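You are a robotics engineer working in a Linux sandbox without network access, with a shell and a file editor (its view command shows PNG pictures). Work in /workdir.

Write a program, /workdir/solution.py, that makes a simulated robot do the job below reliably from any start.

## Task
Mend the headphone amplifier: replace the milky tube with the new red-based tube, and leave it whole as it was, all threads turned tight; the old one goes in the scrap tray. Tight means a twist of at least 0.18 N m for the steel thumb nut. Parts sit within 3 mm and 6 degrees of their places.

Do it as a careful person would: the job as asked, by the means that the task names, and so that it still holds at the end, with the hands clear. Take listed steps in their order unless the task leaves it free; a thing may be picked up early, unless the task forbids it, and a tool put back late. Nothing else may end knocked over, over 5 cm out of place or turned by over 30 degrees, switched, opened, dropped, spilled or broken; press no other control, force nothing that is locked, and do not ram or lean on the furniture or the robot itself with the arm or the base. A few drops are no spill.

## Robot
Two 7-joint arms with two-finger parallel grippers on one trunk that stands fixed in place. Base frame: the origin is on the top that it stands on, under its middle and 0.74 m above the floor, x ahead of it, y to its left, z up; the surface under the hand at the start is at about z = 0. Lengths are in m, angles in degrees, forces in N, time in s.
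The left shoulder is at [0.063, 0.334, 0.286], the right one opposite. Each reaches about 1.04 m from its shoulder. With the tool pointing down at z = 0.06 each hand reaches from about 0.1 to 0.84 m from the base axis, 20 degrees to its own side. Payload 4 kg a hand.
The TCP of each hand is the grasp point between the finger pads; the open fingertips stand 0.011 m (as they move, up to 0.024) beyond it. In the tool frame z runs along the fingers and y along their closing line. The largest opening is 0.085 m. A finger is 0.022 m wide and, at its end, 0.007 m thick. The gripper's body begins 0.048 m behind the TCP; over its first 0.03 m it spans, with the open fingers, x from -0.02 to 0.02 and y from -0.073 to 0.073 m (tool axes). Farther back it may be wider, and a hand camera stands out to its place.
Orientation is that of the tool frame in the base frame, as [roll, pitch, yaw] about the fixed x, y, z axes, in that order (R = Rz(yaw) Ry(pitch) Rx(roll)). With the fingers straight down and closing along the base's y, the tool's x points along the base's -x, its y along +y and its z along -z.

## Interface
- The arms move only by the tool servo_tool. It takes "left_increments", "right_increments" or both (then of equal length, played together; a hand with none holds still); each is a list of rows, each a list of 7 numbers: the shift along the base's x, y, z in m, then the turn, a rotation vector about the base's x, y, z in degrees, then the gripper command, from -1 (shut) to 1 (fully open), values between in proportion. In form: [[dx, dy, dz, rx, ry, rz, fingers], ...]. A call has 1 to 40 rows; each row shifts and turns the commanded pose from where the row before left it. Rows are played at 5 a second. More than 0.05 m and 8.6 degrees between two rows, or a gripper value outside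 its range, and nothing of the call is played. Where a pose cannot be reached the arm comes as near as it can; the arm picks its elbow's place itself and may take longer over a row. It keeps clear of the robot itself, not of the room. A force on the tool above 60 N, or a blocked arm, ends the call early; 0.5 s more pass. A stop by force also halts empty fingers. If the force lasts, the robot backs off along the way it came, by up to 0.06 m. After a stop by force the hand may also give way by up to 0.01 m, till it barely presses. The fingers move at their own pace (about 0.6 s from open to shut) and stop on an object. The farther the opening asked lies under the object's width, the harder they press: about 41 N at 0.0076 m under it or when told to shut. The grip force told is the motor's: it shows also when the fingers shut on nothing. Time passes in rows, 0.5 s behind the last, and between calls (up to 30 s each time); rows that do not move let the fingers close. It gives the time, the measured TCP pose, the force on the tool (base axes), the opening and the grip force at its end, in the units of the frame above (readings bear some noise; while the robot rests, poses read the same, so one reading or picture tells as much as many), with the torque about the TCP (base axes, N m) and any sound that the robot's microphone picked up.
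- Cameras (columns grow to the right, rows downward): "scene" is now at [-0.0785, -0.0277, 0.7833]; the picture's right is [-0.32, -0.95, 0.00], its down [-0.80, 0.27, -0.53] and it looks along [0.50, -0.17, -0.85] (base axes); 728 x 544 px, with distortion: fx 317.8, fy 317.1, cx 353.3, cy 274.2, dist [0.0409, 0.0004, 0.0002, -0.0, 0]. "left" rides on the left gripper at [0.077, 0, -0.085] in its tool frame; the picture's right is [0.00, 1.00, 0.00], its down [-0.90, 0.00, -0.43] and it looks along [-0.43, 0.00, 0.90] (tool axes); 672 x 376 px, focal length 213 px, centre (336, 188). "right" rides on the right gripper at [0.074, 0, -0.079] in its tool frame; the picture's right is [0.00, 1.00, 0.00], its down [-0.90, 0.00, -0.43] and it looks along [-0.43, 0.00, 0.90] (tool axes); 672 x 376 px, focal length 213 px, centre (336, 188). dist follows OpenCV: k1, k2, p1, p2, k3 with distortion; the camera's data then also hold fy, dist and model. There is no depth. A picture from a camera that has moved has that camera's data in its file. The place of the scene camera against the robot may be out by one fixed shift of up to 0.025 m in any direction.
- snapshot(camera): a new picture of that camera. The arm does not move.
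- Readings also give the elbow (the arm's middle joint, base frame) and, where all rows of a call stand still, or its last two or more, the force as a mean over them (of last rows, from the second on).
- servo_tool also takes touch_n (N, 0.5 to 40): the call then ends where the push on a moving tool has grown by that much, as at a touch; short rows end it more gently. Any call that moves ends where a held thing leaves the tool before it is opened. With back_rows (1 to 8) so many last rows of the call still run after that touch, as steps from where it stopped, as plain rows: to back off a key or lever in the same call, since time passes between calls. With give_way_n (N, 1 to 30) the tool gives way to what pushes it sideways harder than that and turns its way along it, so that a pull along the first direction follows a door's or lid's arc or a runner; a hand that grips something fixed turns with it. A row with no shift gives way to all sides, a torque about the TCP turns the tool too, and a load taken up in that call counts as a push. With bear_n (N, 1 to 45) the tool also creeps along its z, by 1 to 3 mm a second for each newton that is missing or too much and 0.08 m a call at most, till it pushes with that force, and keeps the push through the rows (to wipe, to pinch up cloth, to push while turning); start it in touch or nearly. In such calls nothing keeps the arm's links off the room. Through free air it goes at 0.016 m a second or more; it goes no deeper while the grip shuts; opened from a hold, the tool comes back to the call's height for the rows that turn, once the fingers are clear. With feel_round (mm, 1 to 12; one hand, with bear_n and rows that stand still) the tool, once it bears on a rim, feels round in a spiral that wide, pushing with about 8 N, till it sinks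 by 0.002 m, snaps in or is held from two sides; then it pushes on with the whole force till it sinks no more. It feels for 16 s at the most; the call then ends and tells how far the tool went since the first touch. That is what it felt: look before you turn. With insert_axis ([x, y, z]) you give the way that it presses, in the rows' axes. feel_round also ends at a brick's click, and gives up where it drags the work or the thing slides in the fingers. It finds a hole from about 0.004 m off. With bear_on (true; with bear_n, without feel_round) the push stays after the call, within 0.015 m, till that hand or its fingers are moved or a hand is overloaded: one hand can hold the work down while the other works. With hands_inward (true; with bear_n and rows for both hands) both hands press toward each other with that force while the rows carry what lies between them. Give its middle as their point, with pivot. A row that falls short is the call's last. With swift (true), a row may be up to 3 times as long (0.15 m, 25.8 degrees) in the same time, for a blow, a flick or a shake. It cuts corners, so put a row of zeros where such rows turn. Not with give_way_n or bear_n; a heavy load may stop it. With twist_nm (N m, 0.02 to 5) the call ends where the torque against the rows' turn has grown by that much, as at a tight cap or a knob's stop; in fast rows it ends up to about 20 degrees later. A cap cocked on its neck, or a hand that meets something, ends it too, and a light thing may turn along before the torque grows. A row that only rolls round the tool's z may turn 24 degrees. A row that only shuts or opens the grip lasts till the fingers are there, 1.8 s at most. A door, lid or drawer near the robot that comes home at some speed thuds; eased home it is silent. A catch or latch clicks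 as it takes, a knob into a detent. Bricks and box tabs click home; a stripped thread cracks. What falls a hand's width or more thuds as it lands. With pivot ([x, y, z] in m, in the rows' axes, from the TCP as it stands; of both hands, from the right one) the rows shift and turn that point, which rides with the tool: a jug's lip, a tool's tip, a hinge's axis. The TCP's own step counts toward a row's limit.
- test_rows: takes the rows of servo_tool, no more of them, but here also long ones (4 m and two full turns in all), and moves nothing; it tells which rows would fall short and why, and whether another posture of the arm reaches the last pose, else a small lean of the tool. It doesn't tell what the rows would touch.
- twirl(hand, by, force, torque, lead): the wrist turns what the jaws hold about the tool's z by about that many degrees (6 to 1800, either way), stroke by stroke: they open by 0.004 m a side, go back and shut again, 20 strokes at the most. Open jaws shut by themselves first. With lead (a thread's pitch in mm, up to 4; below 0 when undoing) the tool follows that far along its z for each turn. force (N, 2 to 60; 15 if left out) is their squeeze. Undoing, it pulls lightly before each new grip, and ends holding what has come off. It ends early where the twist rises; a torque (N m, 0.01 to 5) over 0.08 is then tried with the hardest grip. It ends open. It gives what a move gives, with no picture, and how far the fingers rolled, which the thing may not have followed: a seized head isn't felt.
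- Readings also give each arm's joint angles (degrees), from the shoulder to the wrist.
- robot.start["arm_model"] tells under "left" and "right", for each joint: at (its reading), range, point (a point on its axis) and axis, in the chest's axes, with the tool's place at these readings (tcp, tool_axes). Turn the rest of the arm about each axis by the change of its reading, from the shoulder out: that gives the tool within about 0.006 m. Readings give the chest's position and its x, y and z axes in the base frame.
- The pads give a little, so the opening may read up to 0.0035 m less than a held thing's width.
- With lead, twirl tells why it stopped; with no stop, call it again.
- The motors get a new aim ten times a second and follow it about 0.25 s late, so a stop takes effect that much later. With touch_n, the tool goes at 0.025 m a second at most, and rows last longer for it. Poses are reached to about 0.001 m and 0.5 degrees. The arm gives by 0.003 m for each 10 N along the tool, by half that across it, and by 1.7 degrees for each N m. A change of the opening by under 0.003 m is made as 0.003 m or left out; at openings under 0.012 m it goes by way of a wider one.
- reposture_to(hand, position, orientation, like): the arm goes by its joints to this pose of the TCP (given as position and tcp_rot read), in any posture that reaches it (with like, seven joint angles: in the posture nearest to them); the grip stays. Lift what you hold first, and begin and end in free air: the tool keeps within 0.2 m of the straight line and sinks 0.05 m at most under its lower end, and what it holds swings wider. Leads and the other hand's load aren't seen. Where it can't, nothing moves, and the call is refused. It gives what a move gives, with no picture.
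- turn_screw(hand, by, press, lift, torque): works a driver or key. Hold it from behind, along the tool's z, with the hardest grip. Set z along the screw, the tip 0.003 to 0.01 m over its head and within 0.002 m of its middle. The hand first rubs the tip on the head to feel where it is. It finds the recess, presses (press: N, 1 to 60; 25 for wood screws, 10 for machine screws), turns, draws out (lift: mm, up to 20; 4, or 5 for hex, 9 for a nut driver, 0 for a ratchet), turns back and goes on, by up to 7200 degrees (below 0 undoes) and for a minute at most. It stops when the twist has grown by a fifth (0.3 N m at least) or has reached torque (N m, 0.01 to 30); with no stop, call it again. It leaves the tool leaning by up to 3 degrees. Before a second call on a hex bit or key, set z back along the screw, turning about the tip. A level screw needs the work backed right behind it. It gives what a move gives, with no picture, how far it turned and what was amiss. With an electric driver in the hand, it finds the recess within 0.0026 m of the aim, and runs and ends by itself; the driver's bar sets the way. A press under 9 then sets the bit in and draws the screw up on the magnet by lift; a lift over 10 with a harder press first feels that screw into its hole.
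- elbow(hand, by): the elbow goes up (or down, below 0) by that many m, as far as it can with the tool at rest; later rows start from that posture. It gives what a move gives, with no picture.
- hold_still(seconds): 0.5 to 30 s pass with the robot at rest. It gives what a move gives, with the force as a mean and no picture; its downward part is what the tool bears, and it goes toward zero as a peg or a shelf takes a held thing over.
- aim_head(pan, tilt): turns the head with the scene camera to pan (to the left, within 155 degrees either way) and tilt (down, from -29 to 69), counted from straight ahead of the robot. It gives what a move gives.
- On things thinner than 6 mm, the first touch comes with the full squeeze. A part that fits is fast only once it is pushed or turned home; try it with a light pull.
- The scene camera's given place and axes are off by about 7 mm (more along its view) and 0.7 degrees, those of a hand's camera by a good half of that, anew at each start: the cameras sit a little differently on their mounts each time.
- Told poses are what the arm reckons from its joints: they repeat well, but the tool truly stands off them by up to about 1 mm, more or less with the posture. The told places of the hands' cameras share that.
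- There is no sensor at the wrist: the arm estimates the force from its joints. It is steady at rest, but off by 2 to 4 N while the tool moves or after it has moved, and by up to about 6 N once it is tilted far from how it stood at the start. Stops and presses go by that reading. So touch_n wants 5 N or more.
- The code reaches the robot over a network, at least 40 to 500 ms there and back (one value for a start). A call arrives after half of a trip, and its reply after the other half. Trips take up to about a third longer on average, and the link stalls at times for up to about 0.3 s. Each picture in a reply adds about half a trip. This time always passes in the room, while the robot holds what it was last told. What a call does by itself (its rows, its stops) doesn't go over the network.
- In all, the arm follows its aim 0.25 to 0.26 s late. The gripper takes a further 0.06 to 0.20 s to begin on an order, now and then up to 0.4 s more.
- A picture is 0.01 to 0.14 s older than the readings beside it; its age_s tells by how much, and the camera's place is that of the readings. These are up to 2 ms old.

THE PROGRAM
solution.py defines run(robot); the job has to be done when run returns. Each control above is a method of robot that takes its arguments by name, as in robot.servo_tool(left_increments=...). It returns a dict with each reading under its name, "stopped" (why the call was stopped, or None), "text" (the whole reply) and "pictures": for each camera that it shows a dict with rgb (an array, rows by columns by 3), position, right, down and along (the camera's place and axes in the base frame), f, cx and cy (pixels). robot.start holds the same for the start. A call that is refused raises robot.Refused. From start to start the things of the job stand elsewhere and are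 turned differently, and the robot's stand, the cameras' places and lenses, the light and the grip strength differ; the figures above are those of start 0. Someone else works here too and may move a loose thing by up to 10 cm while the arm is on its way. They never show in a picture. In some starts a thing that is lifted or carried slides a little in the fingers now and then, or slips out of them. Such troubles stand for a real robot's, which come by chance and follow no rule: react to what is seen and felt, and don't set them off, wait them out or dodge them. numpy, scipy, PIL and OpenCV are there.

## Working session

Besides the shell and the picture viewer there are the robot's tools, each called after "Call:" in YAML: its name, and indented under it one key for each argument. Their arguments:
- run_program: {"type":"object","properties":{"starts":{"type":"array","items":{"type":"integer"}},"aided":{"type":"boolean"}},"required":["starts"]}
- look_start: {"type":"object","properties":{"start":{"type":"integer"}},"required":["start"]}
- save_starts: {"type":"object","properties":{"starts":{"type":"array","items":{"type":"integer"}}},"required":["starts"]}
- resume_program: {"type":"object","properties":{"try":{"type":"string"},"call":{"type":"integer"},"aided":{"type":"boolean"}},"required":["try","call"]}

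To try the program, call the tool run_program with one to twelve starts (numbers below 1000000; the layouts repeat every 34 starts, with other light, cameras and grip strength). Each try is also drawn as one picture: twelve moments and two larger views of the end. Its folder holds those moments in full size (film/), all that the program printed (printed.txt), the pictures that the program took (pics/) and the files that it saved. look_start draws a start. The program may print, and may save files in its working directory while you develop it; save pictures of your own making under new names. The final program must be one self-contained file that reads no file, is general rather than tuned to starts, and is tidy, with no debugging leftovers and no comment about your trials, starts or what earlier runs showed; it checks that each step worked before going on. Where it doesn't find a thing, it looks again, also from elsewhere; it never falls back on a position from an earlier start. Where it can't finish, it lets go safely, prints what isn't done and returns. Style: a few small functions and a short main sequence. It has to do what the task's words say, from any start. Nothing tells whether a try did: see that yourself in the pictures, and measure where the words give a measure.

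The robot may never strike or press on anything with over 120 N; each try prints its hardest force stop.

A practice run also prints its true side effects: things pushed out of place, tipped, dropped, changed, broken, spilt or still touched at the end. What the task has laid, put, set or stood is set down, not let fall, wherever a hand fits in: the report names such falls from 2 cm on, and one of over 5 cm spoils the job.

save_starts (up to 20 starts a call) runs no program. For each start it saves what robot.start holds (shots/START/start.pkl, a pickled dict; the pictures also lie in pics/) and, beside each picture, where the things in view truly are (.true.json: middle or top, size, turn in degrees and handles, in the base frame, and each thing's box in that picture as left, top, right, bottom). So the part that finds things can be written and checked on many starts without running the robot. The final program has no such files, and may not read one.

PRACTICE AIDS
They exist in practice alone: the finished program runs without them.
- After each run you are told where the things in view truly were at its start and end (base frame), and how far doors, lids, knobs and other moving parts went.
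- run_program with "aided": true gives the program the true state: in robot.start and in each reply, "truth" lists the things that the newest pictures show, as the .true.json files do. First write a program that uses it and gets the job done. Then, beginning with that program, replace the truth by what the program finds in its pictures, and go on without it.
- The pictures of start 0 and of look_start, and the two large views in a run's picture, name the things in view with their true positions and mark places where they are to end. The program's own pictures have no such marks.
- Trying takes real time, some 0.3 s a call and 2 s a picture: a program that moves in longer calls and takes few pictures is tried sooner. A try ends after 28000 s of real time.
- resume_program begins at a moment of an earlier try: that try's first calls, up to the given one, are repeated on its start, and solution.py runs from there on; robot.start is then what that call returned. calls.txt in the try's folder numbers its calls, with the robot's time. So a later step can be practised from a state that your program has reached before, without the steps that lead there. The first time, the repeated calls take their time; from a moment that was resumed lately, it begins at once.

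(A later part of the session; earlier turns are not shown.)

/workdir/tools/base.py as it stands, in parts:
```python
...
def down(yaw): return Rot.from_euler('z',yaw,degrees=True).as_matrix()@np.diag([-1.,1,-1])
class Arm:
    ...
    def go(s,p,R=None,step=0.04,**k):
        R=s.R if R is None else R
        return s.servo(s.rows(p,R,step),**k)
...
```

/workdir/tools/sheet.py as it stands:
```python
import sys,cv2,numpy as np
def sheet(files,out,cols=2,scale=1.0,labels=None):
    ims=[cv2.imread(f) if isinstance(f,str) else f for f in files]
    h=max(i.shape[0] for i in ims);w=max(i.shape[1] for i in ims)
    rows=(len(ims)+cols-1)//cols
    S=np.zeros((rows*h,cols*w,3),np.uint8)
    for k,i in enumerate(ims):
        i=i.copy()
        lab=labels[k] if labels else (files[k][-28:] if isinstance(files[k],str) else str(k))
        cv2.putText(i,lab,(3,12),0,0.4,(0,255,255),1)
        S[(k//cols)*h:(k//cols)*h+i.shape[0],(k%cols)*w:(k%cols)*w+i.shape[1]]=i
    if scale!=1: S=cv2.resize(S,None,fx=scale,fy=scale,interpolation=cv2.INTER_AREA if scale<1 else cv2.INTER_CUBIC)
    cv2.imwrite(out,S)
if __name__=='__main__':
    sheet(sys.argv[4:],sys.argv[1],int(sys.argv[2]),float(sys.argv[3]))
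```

Call:
run_program:
  starts: [3]
  aided: true

```text
start 3: the program ran to its end; ended at 12 s after 14 calls; force stops 0; side effects: none; picture: runs/003_start3/film.png
truly, at the start (base frame, m): tube shield middle [0.183, -0.1, 0.097], turned -90.0 degrees; tube cage middle [0.183, -0.1, 0.105], turned -90.0 degrees; red-based tube middle [0.087, -0.117, 0.014], turned 140.0 degrees; steel thumb nut middle [0.183, -0.028, 0.158], turned -90.0 degrees; steel thumb nut middle [0.183, -0.172, 0.158], turned -90.0 degrees; scrap top [0.175, 0.118, 0.014], turned -90.0 degrees; amp leaflet middle [0.518, -0.476, 0.133], turned -92.0 degrees; blue tape carton middle [0.565, 0.16, 0.009], turned -93.0 degrees; red tape carton middle [0.57, 0.32, 0.009], turned -86.0 degrees; yellow band t-shirt middle [0.273, -0.665, 0.035], its own corners (two of the hem, then the upper outer ends) [[0.193, -0.659, 0.002], [0.272, -0.639, 0.001], [0.291, -0.763, 0.001], [0.213, -0.592, 0.003]], the middle of its top edge [0.366, -0.717, 0.002], 18% lying open; headphone amplifier middle [0.215, -0.1, 0.085], turned -90.0 degrees
truly, at the end (base frame, m): tube shield middle [0.183, -0.1, 0.097], turned -90.0 degrees; tube cage middle [0.183, -0.1, 0.105], turned -90.0 degrees; red-based tube middle [0.087, -0.117, 0.014], turned 140.0 degrees; steel thumb nut middle [0.183, -0.028, 0.158], turned -90.0 degrees; steel thumb nut middle [0.183, -0.172, 0.158], turned -90.0 degrees; scrap top [0.175, 0.118, 0.014], turned -90.0 degrees; amp leaflet middle [0.518, -0.476, 0.133], turned -92.0 degrees; yellow band t-shirt middle [0.273, -0.665, 0.035], its own corners (two of the hem, then the upper outer ends) [[0.193, -0.659, 0.002], [0.272, -0.639,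 0.001], [0.291, -0.763, 0.001], [0.213, -0.592, 0.003]], the middle of its top edge [0.366, -0.717, 0.002], 18% lying open; blue tape carton middle [0.565, 0.16, 0.009], turned -93.0 degrees; red tape carton middle [0.57, 0.32, 0.009], turned -86.0 degrees; black project board middle [0.26, -0.1, 0.011], turned -90.0 degrees; headphone amplifier middle [0.215, -0.1, 0.085], turned -90.0 degrees
.0]
left_ft_force: [0.1, -0.3, 0.1]
left_ft_torque: [0.02, 0.04, 0.01]
left_grip_width: 0.0851
left_finger_force: 0.2
left_joint angles: [21.4, 37.6, -22.1, 50.9, 13.3, 93.5, 141.7]
left_elbow: [0.2989, 0.2429, 0.621]
right_position: [0.4488, -0.6046, 0.1869]
right_tcp_rot: [-179.9, 43.4, -180.0]
right_ft_force: [-0.2, -0.2, 0.8]
right_ft_torque: [0.41, -0.14, 0.14]
right_grip_width: 0.0851
right_finger_force: 0.0
right_joint angles: [72.1, -76.0, 76.1, 127.1, 89.0, 52.4, 152.7]
right_elbow: [-0.0549, -0.72, 0.393]
right joints allow a turn about the tool's z of: [360.0, -20.0]
chest position: [0.0, 0.0001, 0.2859]
chest axes: [[1.0, 0.0, 0.0], [0.0, 1.0, 0.0], [0.0, 0.0, 1.0]]
head pan, tilt: [5.1, 66.1]
[ 0.449 -0.476  0.187] time_s: 9.9
left_position: [0.5417, 0.0429, 0.3316]
left_tcp_rot: [180.0, 0.0, 180.0]
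left_ft_force: [0.0, -0.3, 0.1]
left_ft_torque: [0.02, 0.03, 0.01]
left_grip_width: 0.0851
left_finger_force: 0.2
left_joint angles: [21.4, 37.7, -22.0, 50.8, 13.3, 93.5, 141.7]
left_elbow: [0.2999, 0.2421, 0.62]
right_position: [0.4491, -0.476, 0.1876]
right_tcp_rot: [-179.7, 42.8, -179.8]
right_ft_force: [1.2, -0.2, 0.7]
right_ft_torque: [0.17, -0.19, 0.03]
right_grip_width: 0.0851
right_finger_force: 0.2
right_joint angles: [85.4, -67.0, 73.0, 142.7, 101.0, 57.1, 116.3]
right_elbow: [0.039, -0.7141, 0.456]
right joints allow a turn about the tool's z of: [290.0, -60.0]
chest position: [0.0, 0.0001, 0.2859]
chest axes: [[1.0, 0.0, 0.0], [0.0, 1.0, 0.0], [0.0, 0.0, 1.0]]
head pan, tilt: [5.1, 66.1]
[ 0.449 -0.346  0.187] time_s: 11.3
left_position: [0.5416, 0.043, 0.3317]
left_tcp_rot: [180.0, 0.0, 180.0]
left_ft_force: [0.1, -0.1, 0.1]
left_ft_torque: [-0.02, 0.06, 0.02]
left_grip_width: 0.0851
left_finger_force: 0.0
left_joint angles: [21.4, 37.6, -22.0, 50.9, 13.3, 93.5, 141.7]
left_elbow: [0.299, 0.243, 0.621]
right_position: [0.4492, -0.4498, 0.1877]
right_tcp_rot: [-180.0, 42.8, -179.7]
right_ft_force: [1.6, 0.5, 1.3]
right_ft_torque: [0.15, 0.04, 0.08]
right_grip_width: 0.0851
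right_finger_force: 0.0
right_joint angles: [93.8, -73.5, 65.6, 144.9, 100.1, 71.2, 111.2]
right_elbow: [0.0949, -0.73, 0.411]
right hand out of reach, approached as far as the arm can: row 1 (row 1: joint 4 at its end (1 is at the shoulder); short by 0.006 m and 0.0 degrees)
right joints allow a turn about the tool's z of: [290.0, -130.0]
chest position: [0.0, 0.0001, 0.2859]
chest axes: [[1.0, 0.0, 0.0], [0.0, 1.0, 0.0], [0.0, 0.0, 1.0]]
head pan, tilt: [5.1, 66.1]
```

```bash
cd /workdir; ls runs/003_start3 runs/003_start3/pics; cat runs/003_start3/calls.txt; head -c 1500 runs/003_start3/printed.txt; python3 tools/sheet.py view/a.png 2 1.3 runs/003_start3/pics/0*_right.png
```

```text
runs/003_start3:
calls.txt
film
film.png
pics
printed.txt
solution.py

runs/003_start3/pics:
000_left.json
000_left.png
000_right.json
000_right.png
000_scene.json
000_scene.png
002_right.json
002_right.png
004_right.json
004_right.png
007_right.json
007_right.png
009_right.json
009_right.png
011_right.json
011_right.png
013_right.json
013_right.png
016_right.json
016_right.png
1 1.6 s servo_tool
2 1.8 s snapshot
3 3.6 s servo_tool
4 3.7 s snapshot
5 5.3 s servo_tool
6 5.4 s snapshot
7 6.9 s servo_tool
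8 7.0 s snapshot
9 8.3 s servo_tool
10 8.4 s snapshot
11 9.9 s servo_tool
12 10.0 s snapshot
13 11.3 s servo_tool
14 11.5 s snapshot
[{'name': 'tube shield', 'centre': [0.183, -0.1, 0.097], 'size': [0.038, 0.038, 0.076], 'yaw': -90.0, 'tilt': 0, 'foot_top_z': [0.059, 0.135]}, {'name': 'tube cage', 'centre': [0.183, -0.1, 0.105], 'size': [0.178, 0.056, 0.092], 'yaw': -90.0, 'tilt': 0, 'foot_top_z': [0.059, 0.151]}, {'name': 'red-based tube', 'centre': [0.087, -0.117, 0.014], 'size': [0.029, 0.029, 0.071], 'yaw': 140.0, 'tilt': 92, 'foot_top_z': [-0.004, 0.032]}, {'name': 'steel thumb nut', 'centre': [0.183, -0.028, 0.158], 'size': [0.026, 0.026, 0.015], 'yaw': -90.0, 'tilt': 0, 'foot_top_z': [0.151, 0.166]}, {'name': 'steel thumb nut', 'centre': [0.183, -0.172, 0.158], 'size': [0.026, 0.026, 0.015], 'yaw': -90.0, 'tilt': 0, 'foot_top_z': [0.151, 0.166]}, {'name': 'scrap', 'top': [0.175, 0.118, 0.014], 'size': [0.124, 0.094], 'yaw': -90.0}, {'name': 'amp leaflet', 'centre': [0.518, -0.476, 0.133], 'size': [0.42, 0.193, 0.265], 'yaw': -92.0, 'tilt': 0, 'foot_top_z': [0.0, 0.265]}, {'name': 'blue tape carton', 'centre': [0.565, 0.16, 0.009], 'size': [0.135, 0.135, 0.018], 'yaw': -93.0, 'tilt': 0, 'foot_top_z': [0.0, 0.018]}, {'name': 'red tape carton', 'centre': [0.57, 0.32, 0.009], 'size': [0.135, 0.135, 0.018], 'yaw': -86.0, 'tilt': 0, 'foot_top_z': [0.0, 0.018]}, {'name': 'yellow band t-shirt', 'centre': [0.273, -0.665, 0.035], 'corners': [[0.295, -0.575, 0.012], [0.164, -0.596, 0.003], [0.283, -0.778, 0.01], [0.381, -0.724, 0.004]], 'top_z': 0.129, 'own_corners': [[0.193, -0.659, 0.002], [0.272, -0.639, 0.
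```

View /workdir/view/a.png

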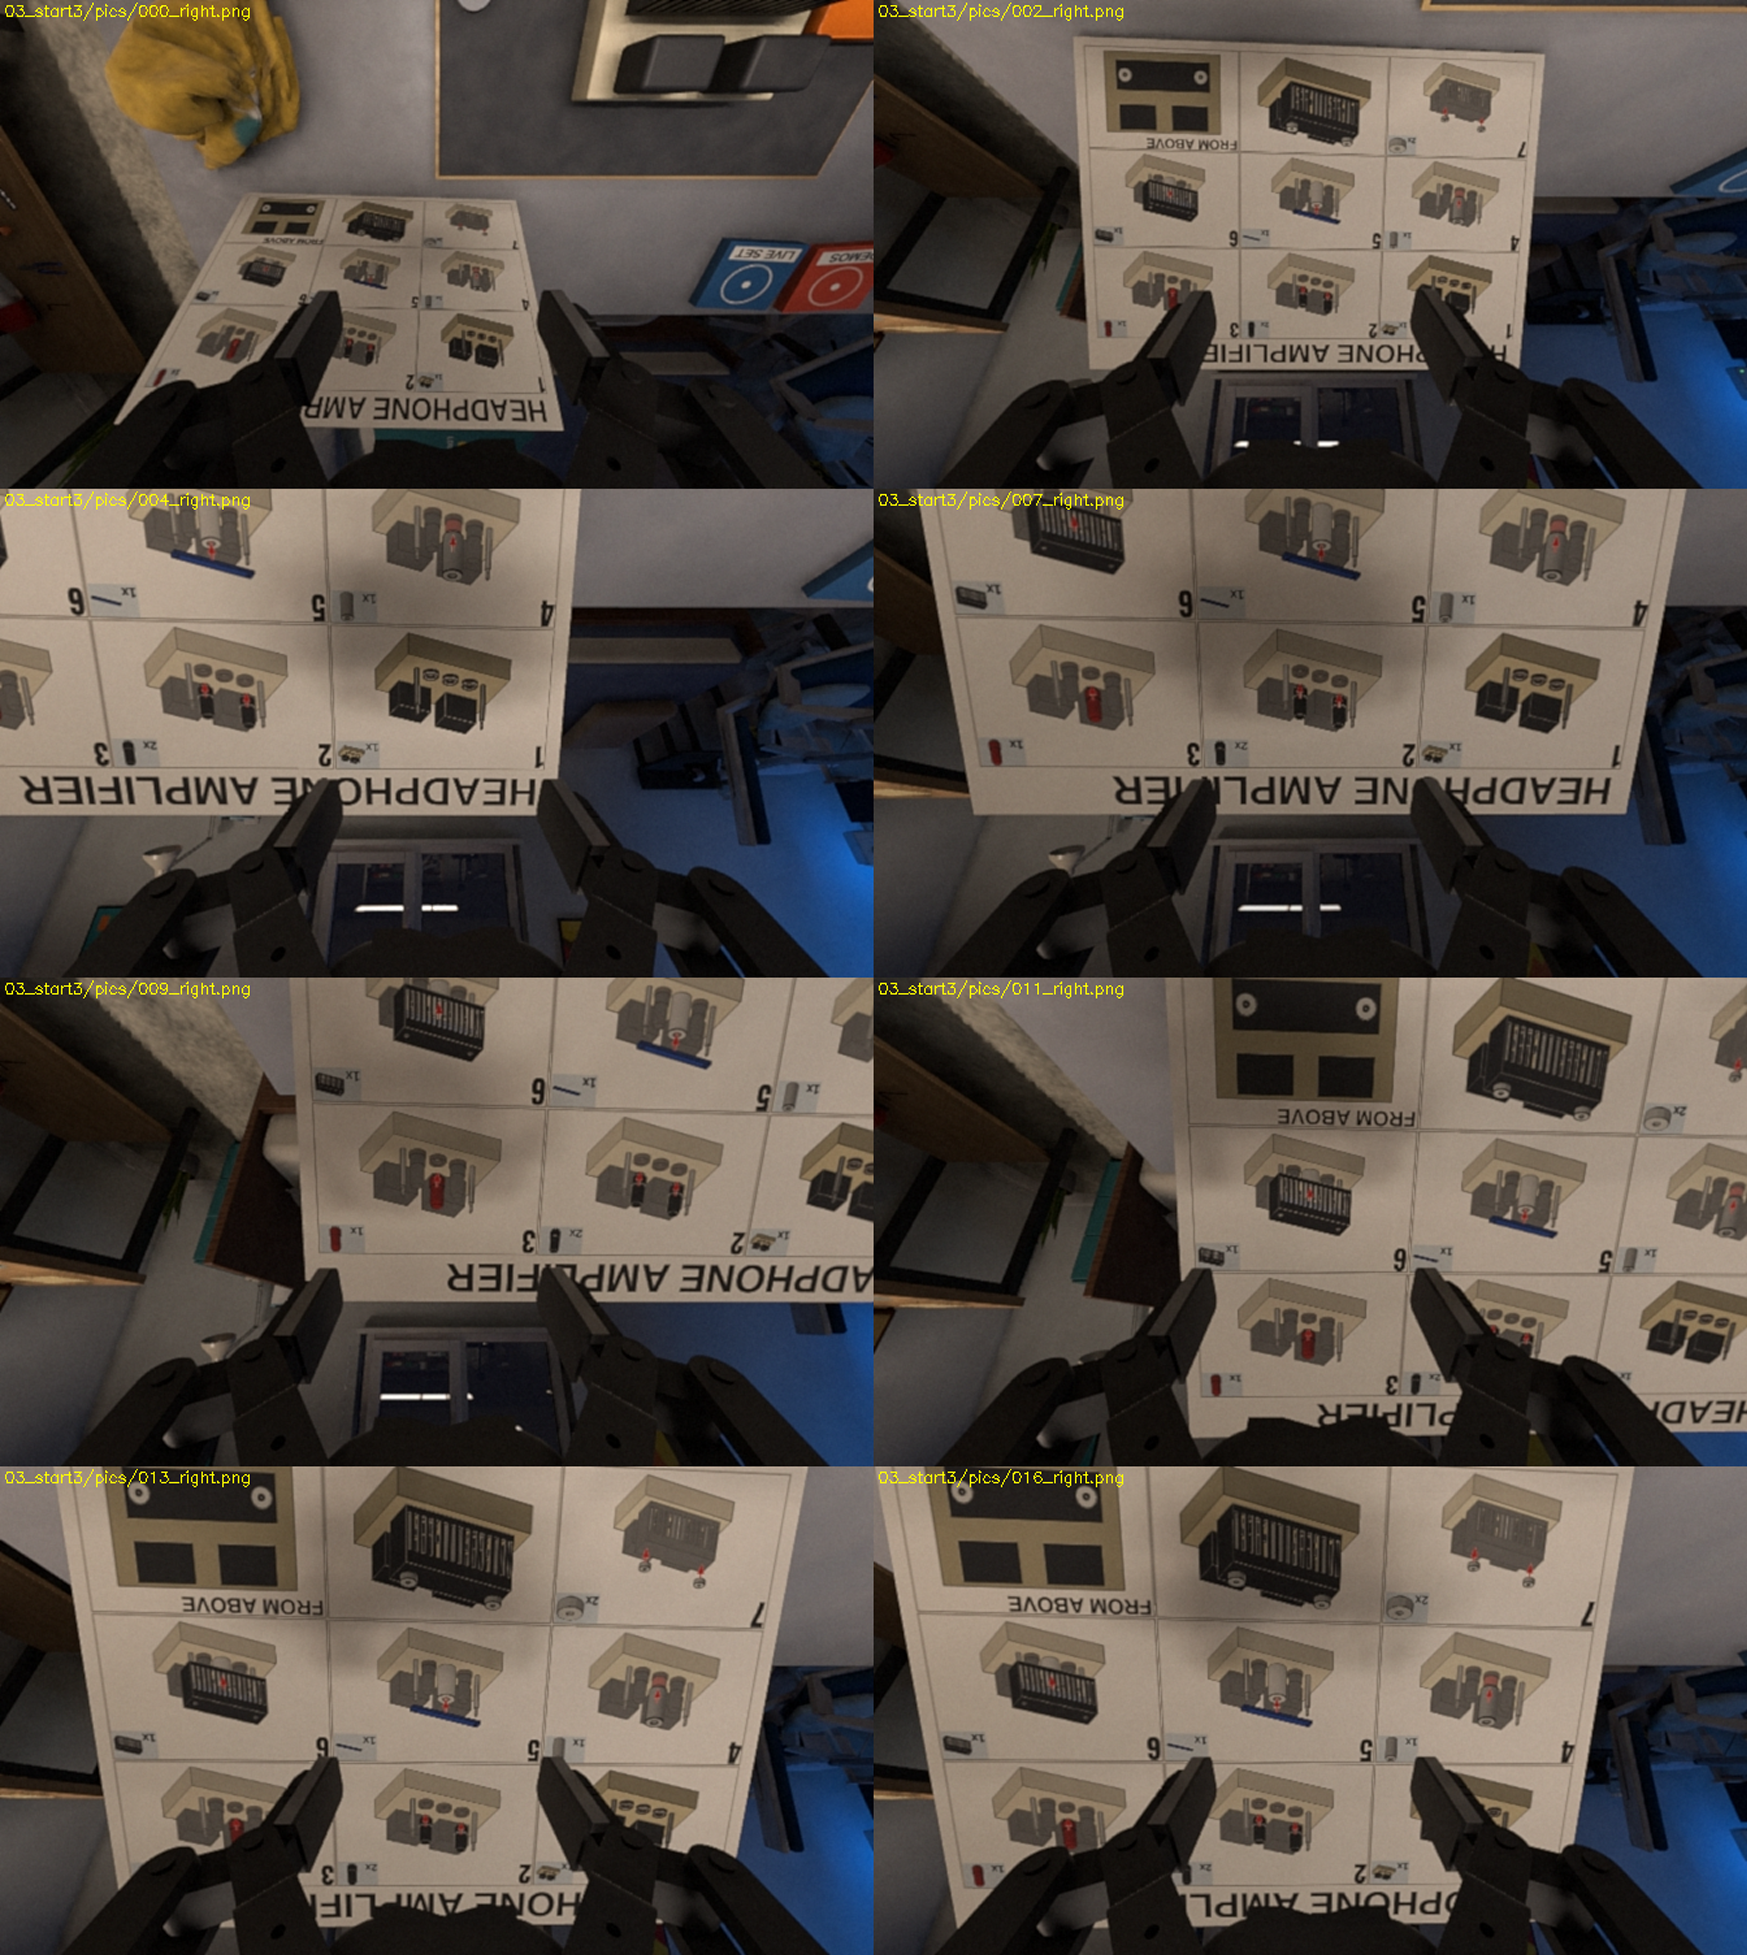

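```bash
cd /workdir; python3 -c "
import cv2,numpy as np
a=cv2.imread('runs/003_start3/pics/007_right.png')[0:230,60:620]
b=cv2.imread('runs/003_start3/pics/013_right.png')[0:240,60:620]
s=np.vstack([a[::-1,::-1],b[::-1,::-1]])
s=cv2.resize(s,None,fx=3,fy=3,interpolation=cv2.INTER_CUBIC)
s=np.clip(s*1.4,0,255).astype('uint8')
cv2.imwrite('view/a.png',s)"
```

```text
(no output)
```

View /workdir/view/a.png

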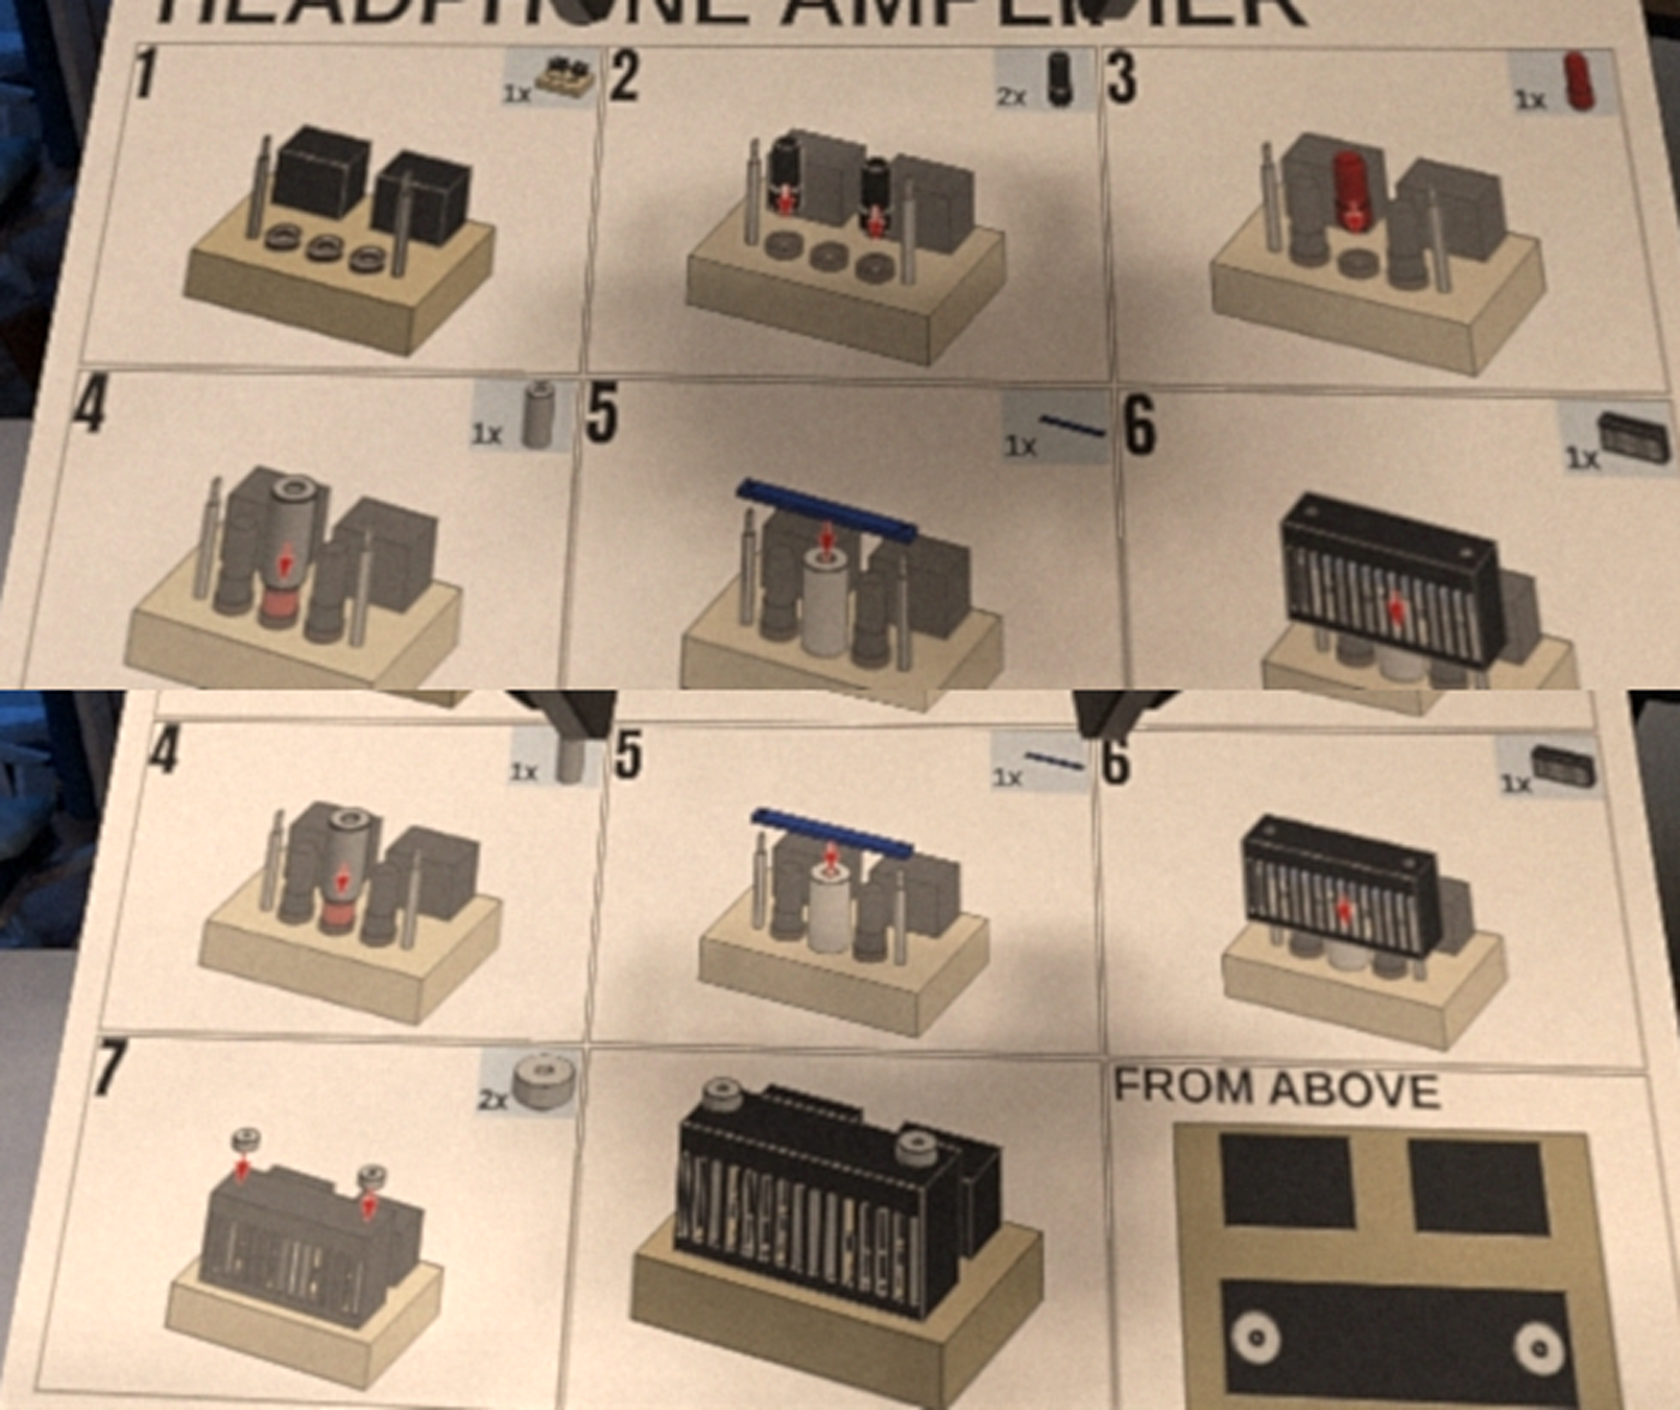

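View /workdir/runs/003_start3/film.png

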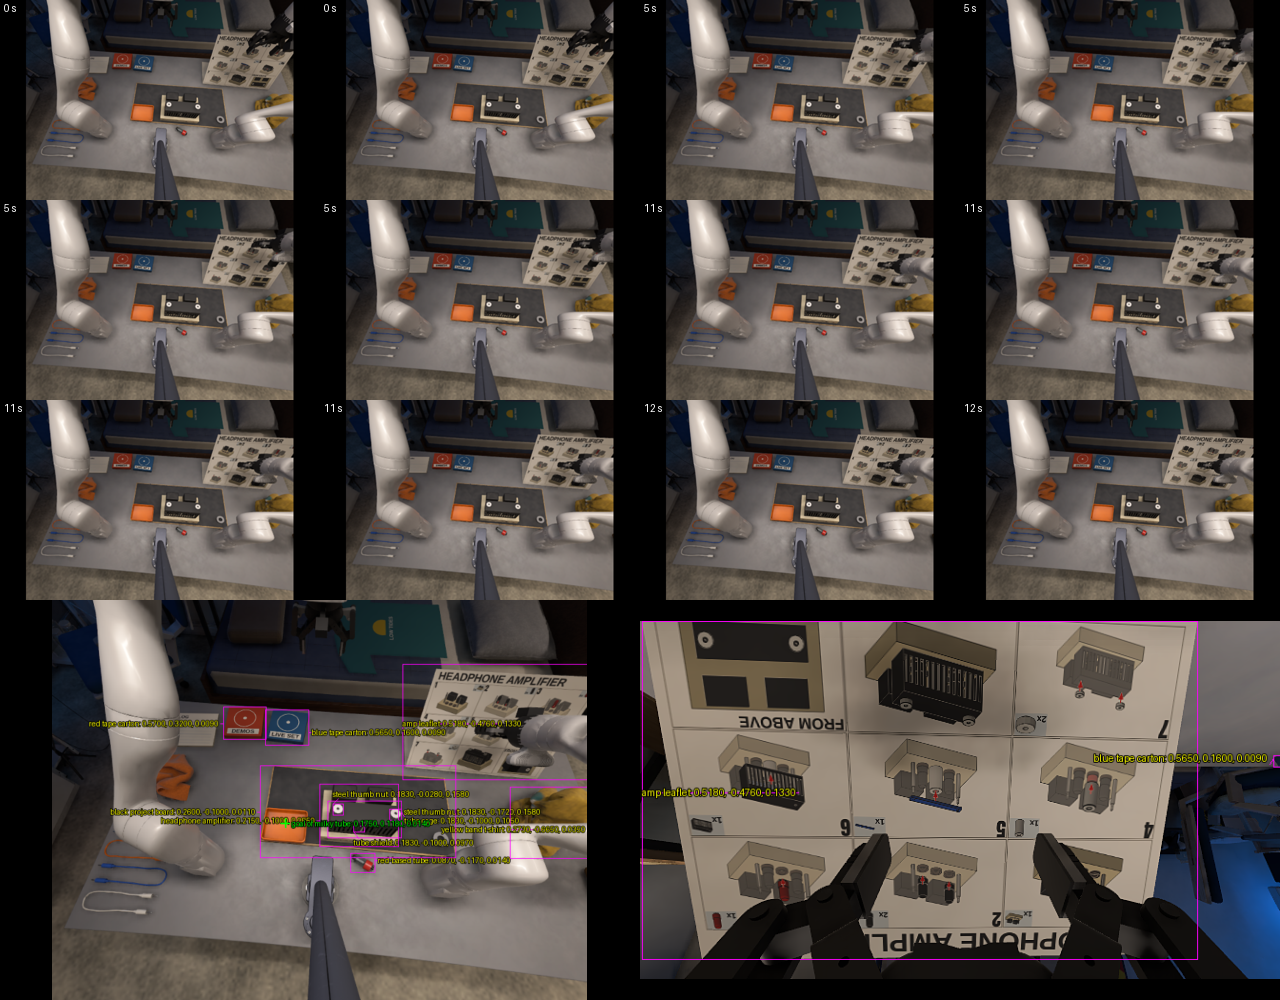

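```bash
cd /workdir; cat tools/base.py > solution.py; cat >> solution.py <<'E'
def run(robot):
    a=Arm(robot,'left')
    T={t['name']:t for t in robot.start['truth']}
    c=np.array(T['red-based tube']['centre'])
    def snap():
        r=robot.snapshot(camera='left')
        print(a.r['left_position'],a.r['left_tcp_rot'],a.r['left_joint angles'],[l for l in a.r['text'].split('\n') if 'reach' in l or 'allow' in l])
        return r
    a.go([c[0],c[1],0.3],down(0))
    r=snap(); print(r['truth'])
    for yaw in (0,90,180):
        R=down(yaw)
        a.go(c+[0,0,0.1],R); 
        a.go(c+[0,0,0.03]+R[:,0]*-0.02,R); snap()
        a.go(c+[0,0,0.1],R); 
    a.go(c+[0,0,0.1],down(90))
    a.go(c+[0,0,0.24],down(45))
    cg=np.array(T['tube cage']['centre'])
    for yaw in (45,-45):
        a.go(cg+[0,0,0.15],down(yaw)); snap()
    n=np.array(T['steel thumb nut']['centre'])
    a.go(n+[0,0,0.03],down(-45)); snap()
    a.go(n+[0,0,0.1],down(-45))
    a.go([0.18,0.06,0.25],down(-45));snap()
    a.go([0.18,0.06,0.08],down(-45));snap()
E
```

```text
(no output)
```

Call:
run_program:
  starts: [0]
  aided: true

```text
start 0: the program ran to its end; ended at 36 s after 27 calls; force stops 0; side effects: none; picture: runs/004_start0/film.png
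truly, at the start (base frame, m): tube shield middle [0.366, -0.129, 0.097], turned 135.0 degrees; tube cage middle [0.366, -0.129, 0.105], turned 135.0 degrees; output tube middle [0.395, -0.159, 0.096], turned 135.0 degrees; output tube middle [0.336, -0.1, 0.096], turned 135.0 degrees; red-based tube middle [0.315, 0.068, 0.014], turned -23.0 degrees; steel thumb nut middle [0.416, -0.18, 0.158], turned 135.0 degrees; steel thumb nut middle [0.315, -0.078, 0.158], turned 135.0 degrees; scrap top [0.525, -0.278, 0.014], turned 135.0 degrees; headphone amplifier middle [0.343, -0.152, 0.085], turned 135.0 degrees; blue tape carton middle [0.279, -0.583, 0.009], turned 132.0 degrees; scrap tray middle [0.525, -0.278, 0.023], turned 135.0 degrees; red tape carton middle [0.389, -0.7, 0.009], turned 139.0 degrees; black project board middle [0.311, -0.184, 0.011], turned 135.0 degrees
truly, at the end (base frame, m): tube shield middle [0.366, -0.129, 0.097], turned 135.0 degrees; tube cage middle [0.366, -0.129, 0.105], turned 135.0 degrees; output tube middle [0.395, -0.159, 0.096], turned 135.0 degrees; output tube middle [0.336, -0.1, 0.096], turned 135.0 degrees; red-based tube middle [0.315, 0.068, 0.014], turned -23.0 degrees; steel thumb nut middle [0.416, -0.18, 0.158], turned 135.0 degrees; steel thumb nut middle [0.315, -0.078, 0.158], turned 135.0 degrees; scrap top [0.525, -0.278, 0.014], turned 135.0 degrees; headphone amplifier middle [0.343, -0.152, 0.085], turned 135.0 degrees; black project board middle [0.311, -0.184, 0.011], turned 135.0 degrees; yellow band t-shirt middle [-0.098, 0.206, 0.035], its own corners (two of the hem, then the upper outer ends) [[-0.037, 0.259, 0.002], [-0.079, 0.189, 0.001], [-0.18, 0.263, 0.001], [-0.003, 0.197, 0.003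]], the middle of its top edge [-0.2, 0.178, 0.002], 18% lying open; amp leaflet middle [-0.19, -0.058, 0.133], turned 134.0 degrees; blue tape carton middle [0.279, -0.583, 0.009], turned 132.0 degrees; scrap tray middle [0.525, -0.278, 0.023], turned 135.0 degrees; small brown tray middle [-0.047, 0.403, 0.009], turned 135.0 degrees; red tape carton middle [0.389, -0.7, 0.009], turned 139.0 degrees
ntre': [0.315, 0.068, 0.014], 'size': [0.029, 0.029, 0.071], 'yaw': -23.0, 'tilt': 92, 'foot_top_z': [-0.004, 0.032]}, {'name': 'steel thumb nut', 'centre': [0.416, -0.18, 0.158], 'size': [0.026, 0.026, 0.015], 'yaw': 135.0, 'tilt': 0, 'foot_top_z': [0.151, 0.166]}, {'name': 'steel thumb nut', 'centre': [0.315, -0.078, 0.158], 'size': [0.026, 0.026, 0.015], 'yaw': 135.0, 'tilt': 0, 'foot_top_z': [0.151, 0.166]}, {'name': 'scrap', 'top': [0.525, -0.278, 0.014], 'size': [0.124, 0.094], 'yaw': 135.0}, {'name': 'headphone amplifier', 'centre': [0.343, -0.152, 0.085], 'size': [0.22, 0.15, 0.149], 'yaw': 135.0, 'tilt': 0, 'foot_top_z': [0.01, 0.159]}, {'name': 'black project board', 'centre': [0.311, -0.184, 0.011], 'size': [0.58, 0.27, 0.022], 'yaw': 135.0, 'tilt': 0, 'foot_top_z': [0.0, 0.022]}, {'name': 'blue tape carton', 'centre': [0.279, -0.583, 0.009], 'size': [0.135, 0.135, 0.018], 'yaw': 132.0, 'tilt': 0, 'foot_top_z': [0.0, 0.018]}, {'name': 'scrap tray', 'centre': [0.525, -0.278, 0.023], 'size': [0.13, 0.1, 0.025], 'yaw': 135.0, 'tilt': 0, 'foot_top_z': [0.01, 0.035]}, {'name': 'red tape carton', 'centre': [0.389, -0.7, 0.009], 'size': [0.135, 0.135, 0.018], 'yaw': 139.0, 'tilt': 0, 'foot_top_z': [0.0, 0.018]}]
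[0.336, 0.0682, 0.0444] [-180.0, -0.1, -180.0] [40.7, 34.4, -3.5, 118.4, 4.3, 27.3, 132.6] ["left joints allow a turn about the tool's z of: [100.0, -360.0]"]
[0.3151, 0.0885, 0.0436] [-179.8, 0.1, -89.8] [54.6, 32.7, 15.1, 124.4, -19.0, 24.9, 65.4] ["left joints allow a turn about the tool's z of: [200.0, -290.0]"]
[0.2951, 0.0688, 0.0431] [-179.9, 0.1, -0.1] [74.0, 36.3, 36.3, 124.8, -41.7, 31.7, -6.0] ["left joints allow a turn about the tool's z of: [290.0, -200.0]"]
[0.3655, -0.1303, 0.254] [179.6, 0.1, -134.6] [62.5, 35.9, 11.9, 66.1, -7.1, 79.1, 83.2] ["left joints allow a turn about the tool's z of: [120.0, -290.0]"]
[0.3657, -0.1287, 0.2564] [-179.8, 0.0, 134.9] [50.9, 35.9, -10.0, 66.0, 5.7, 78.6, 164.9] ["left joints allow a turn about the tool's z of: [30.0, -360.0]"]
[0.3152, -0.078, 0.1886] [-179.8, 0.1, 135.0] [51.4, 29.9, -9.7, 89.8, 5.4, 60.6, 162.5] ["left joints allow a turn about the tool's z of: [60.0, -360.0]"]
[0.1793, 0.0596, 0.2498] [-180.0, -0.2, 135.0] [51.9, 3.0, -14.7, 115.0, 0.8, 62.3, 158.0] ["left joints allow a turn about the tool's z of: [10.0, -330.0]"]
[0.1797, 0.0595, 0.0791] [-179.8, -0.2, 135.0] [57.5, 23.5, -10.4, 131.9, 9.1, 25.4, 149.7] ["left joints allow a turn about the tool's z of: [90.0, -300.0]"]
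```

```bash
cd /workdir; python3 tools/sheet.py view/a.png 2 1.3 $(ls runs/004_start0/pics/0*_left.png | tail -8)
```

```text
(no output)
```

View /workdir/view/a.png

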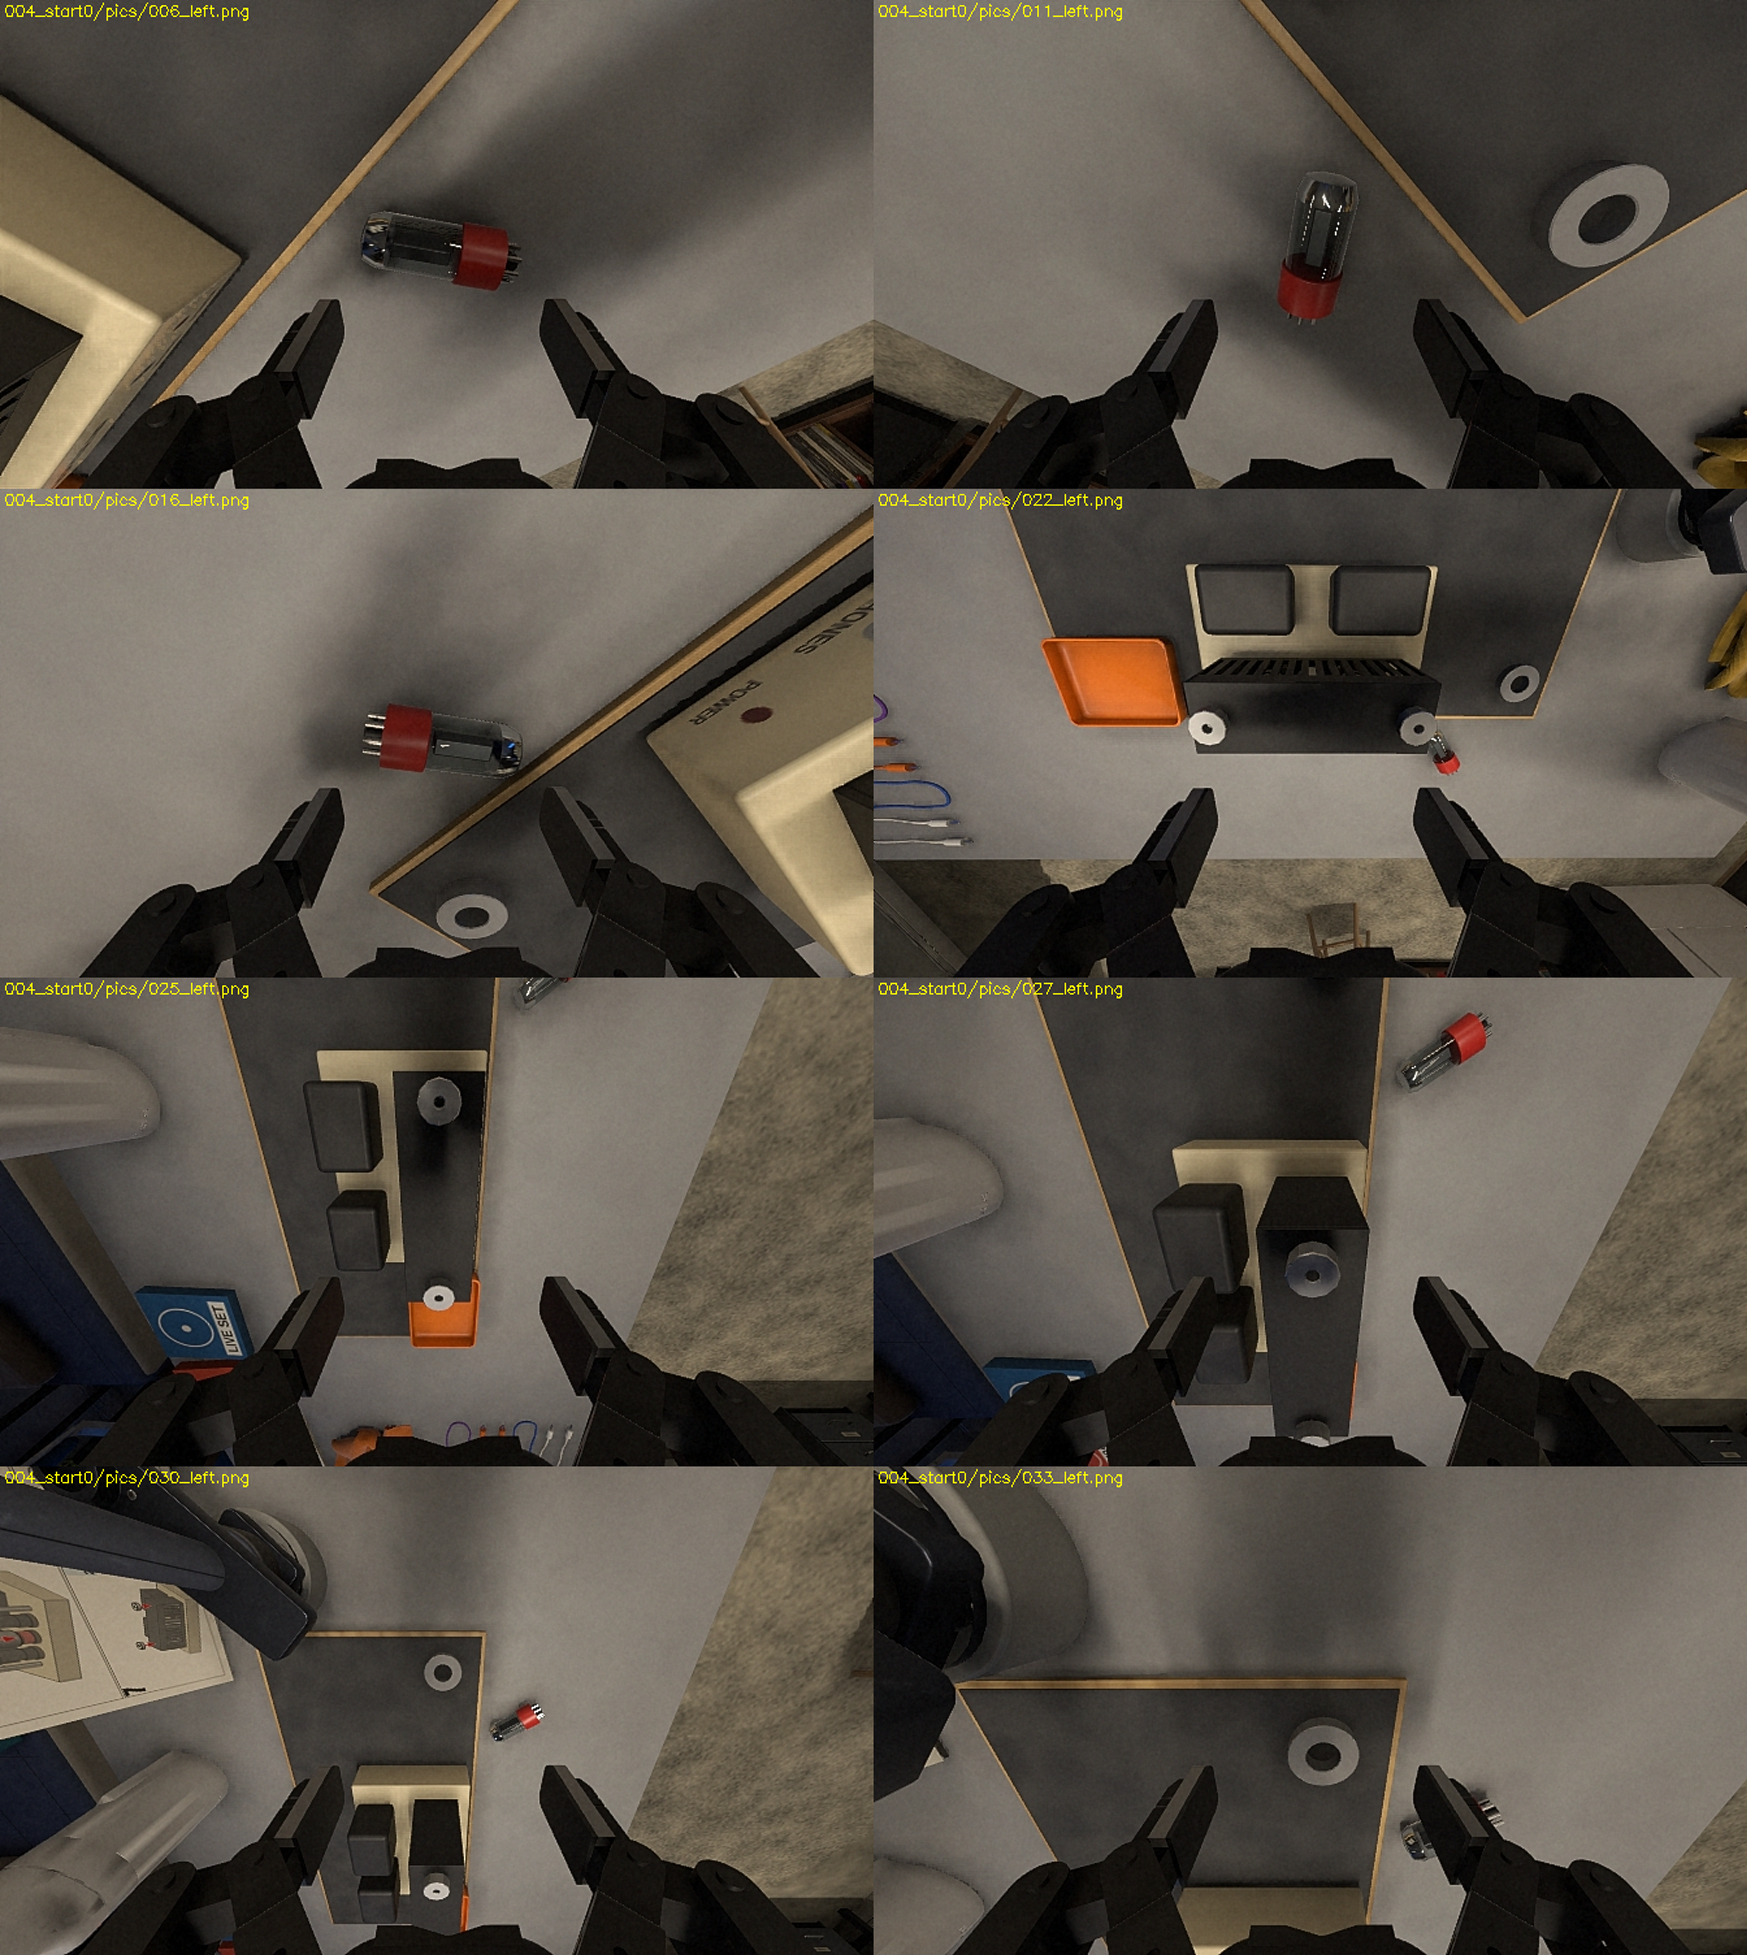

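```bash
cd /workdir; cat > tools/base.py <<'E'
import numpy as np, cv2
from scipy.spatial.transform import Rotation as Rot
np.set_printoptions(precision=4,suppress=True,linewidth=200)
def rot_of(r,h): return Rot.from_euler('xyz',r[h+'_tcp_rot'],degrees=True).as_matrix()
def Rz(a): return Rot.from_euler('z',a,degrees=True).as_matrix()
def down(yaw): return Rz(yaw)@np.diag([-1.,1,-1])
def gv(w): return float(np.clip(w/0.085*2-1,-1,1))
STD=('time_s','left_','right_','chest','head pan','left joints','right joints','truth')
class Arm:
    def __init__(s,robot,h,g=1.0):
        s.robot=robot; s.h=h; s.r=robot.start; s.g=g
    @property
    def p(s): return np.array(s.r[s.h+'_position'],float)
    @property
    def R(s): return rot_of(s.r,s.h)
    def show(s,tag=''):
        r=s.r;h=s.h
        print(tag,'t',r['time_s'],'p',r[h+'_position'],r[h+'_tcp_rot'],'F',r[h+'_ft_force'],'T',r[h+'_ft_torque'],'w',r[h+'_grip_width'],r[h+'_finger_force'],'q7',r[h+'_joint angles'][6],[l for l in r['text'].split('\n') if not l.startswith(STD)])
    def rows(s,p,R,step=0.04,ang=8,g=None):
        d=np.array(p)-s.p; rv=np.degrees(Rot.from_matrix(R@s.R.T).as_rotvec())
        n=max(1,int(np.ceil(max(np.linalg.norm(d)/step,np.linalg.norm(rv)/ang))))
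        return [[*(d/n),*(rv/n),s.g if g is None else g] for _ in range(n)]
    def servo(s,rows,tag='',**k):
        rows=[[float(x) for x in r] for r in rows]
        for i in range(0,len(rows),40):
            s.r=s.robot.servo_tool(**{s.h+'_increments':rows[i:i+40]},**k)
            s.show(tag)
            if s.r['stopped']: break
        return s.r
    def go(s,p,R=None,step=0.04,tag='',**k):
        R=s.R if R is None else R
        return s.servo(s.rows(p,R,step),tag,**k)
    def fine(s,p,R=None,step=0.04,tag=''):
        R=s.R if R is None else R
        s.servo(s.rows(p,R,step)+[[0]*6+[s.g]]*2,tag)
        if np.linalg.norm(s.p-p)>0.0003: s.servo(s.rows(p,R,step)+[[0]*6+[s.g]]*2,tag+' fix')
    def grip(s,w,n=1,tag='grip'):
        s.g=gv(w); return s.servo([[0]*6+[s.g]]*n,tag)
    def call(s,name,**k):
        s.r=getattr(s.robot,name)(hand=s.h,**k); s.show(name); return s.r
    def snap(s,names=()):
        r=s.robot.snapshot(camera=s.h)
        for t in r.get('truth',[]):
            if any(n in t['name'] for n in names): print('   ',t)
        return r
    def cam_to(s,pos,look,hint):
        a=np.array(look,float)-pos; a/=np.linalg.norm(a)
        d=np.array(hint,float); d-=a*(d@a); d/=np.linalg.norm(d)
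        C=np.stack([np.cross(d,a),d,a],1)
        Ct=np.array([[0,1,0],[-0.903,0,-0.43],[-0.43,0,0.903]]).T
        R=Rot.from_matrix(C@Ct.T).as_matrix()
        return np.array(pos)-R@np.array([0.075,0,-0.082]),R
E
cat tools/base.py > solution.py; cat >> solution.py <<'E'
def run(robot):
    a=Arm(robot,'left')
    O=np.array([0.3657,-0.129,0]); Y=135
    L=lambda x,y,z: O+Rz(Y)@np.array([x,y,z])
    a.go(L(0.072,0,0.25),down(45))
    a.servo([[0]*6+[1]]*3,'still')
    a.servo([[0]*6+[1]]*3,'still')
    for sx,park in ((1,(0.14,0.12)),(-1,(-0.14,0.12))):
        a.g=gv(0.045)
        a.go(L(sx*0.072,0,0.22),down(45))
        a.fine(L(sx*0.072,0,0.178),down(45))
        a.snap(['nut'])
        for i in range(4):
            r=a.call('twirl',by=-720,lead=-1.5,force=20,torque=0.6)
            a.snap(['nut'])
            if r['left_grip_width']<0.028: break
        a.g=-1
        a.go(a.p+[0,0,0.03],step=0.01)
        a.snap(['nut'])
        a.go(L(*park,0.21),down(45))
        a.go(L(*park,0.05),down(45))
        a.go(L(*park,0.03),down(45),touch_n=6)
        a.grip(0.045)
        a.snap(['nut'])
        a.go(L(*park,0.23),down(45))
    a.go(L(0,0,0.22),down(45)); a.snap(['nut','cage'])
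E
```

```text
(no output)
```

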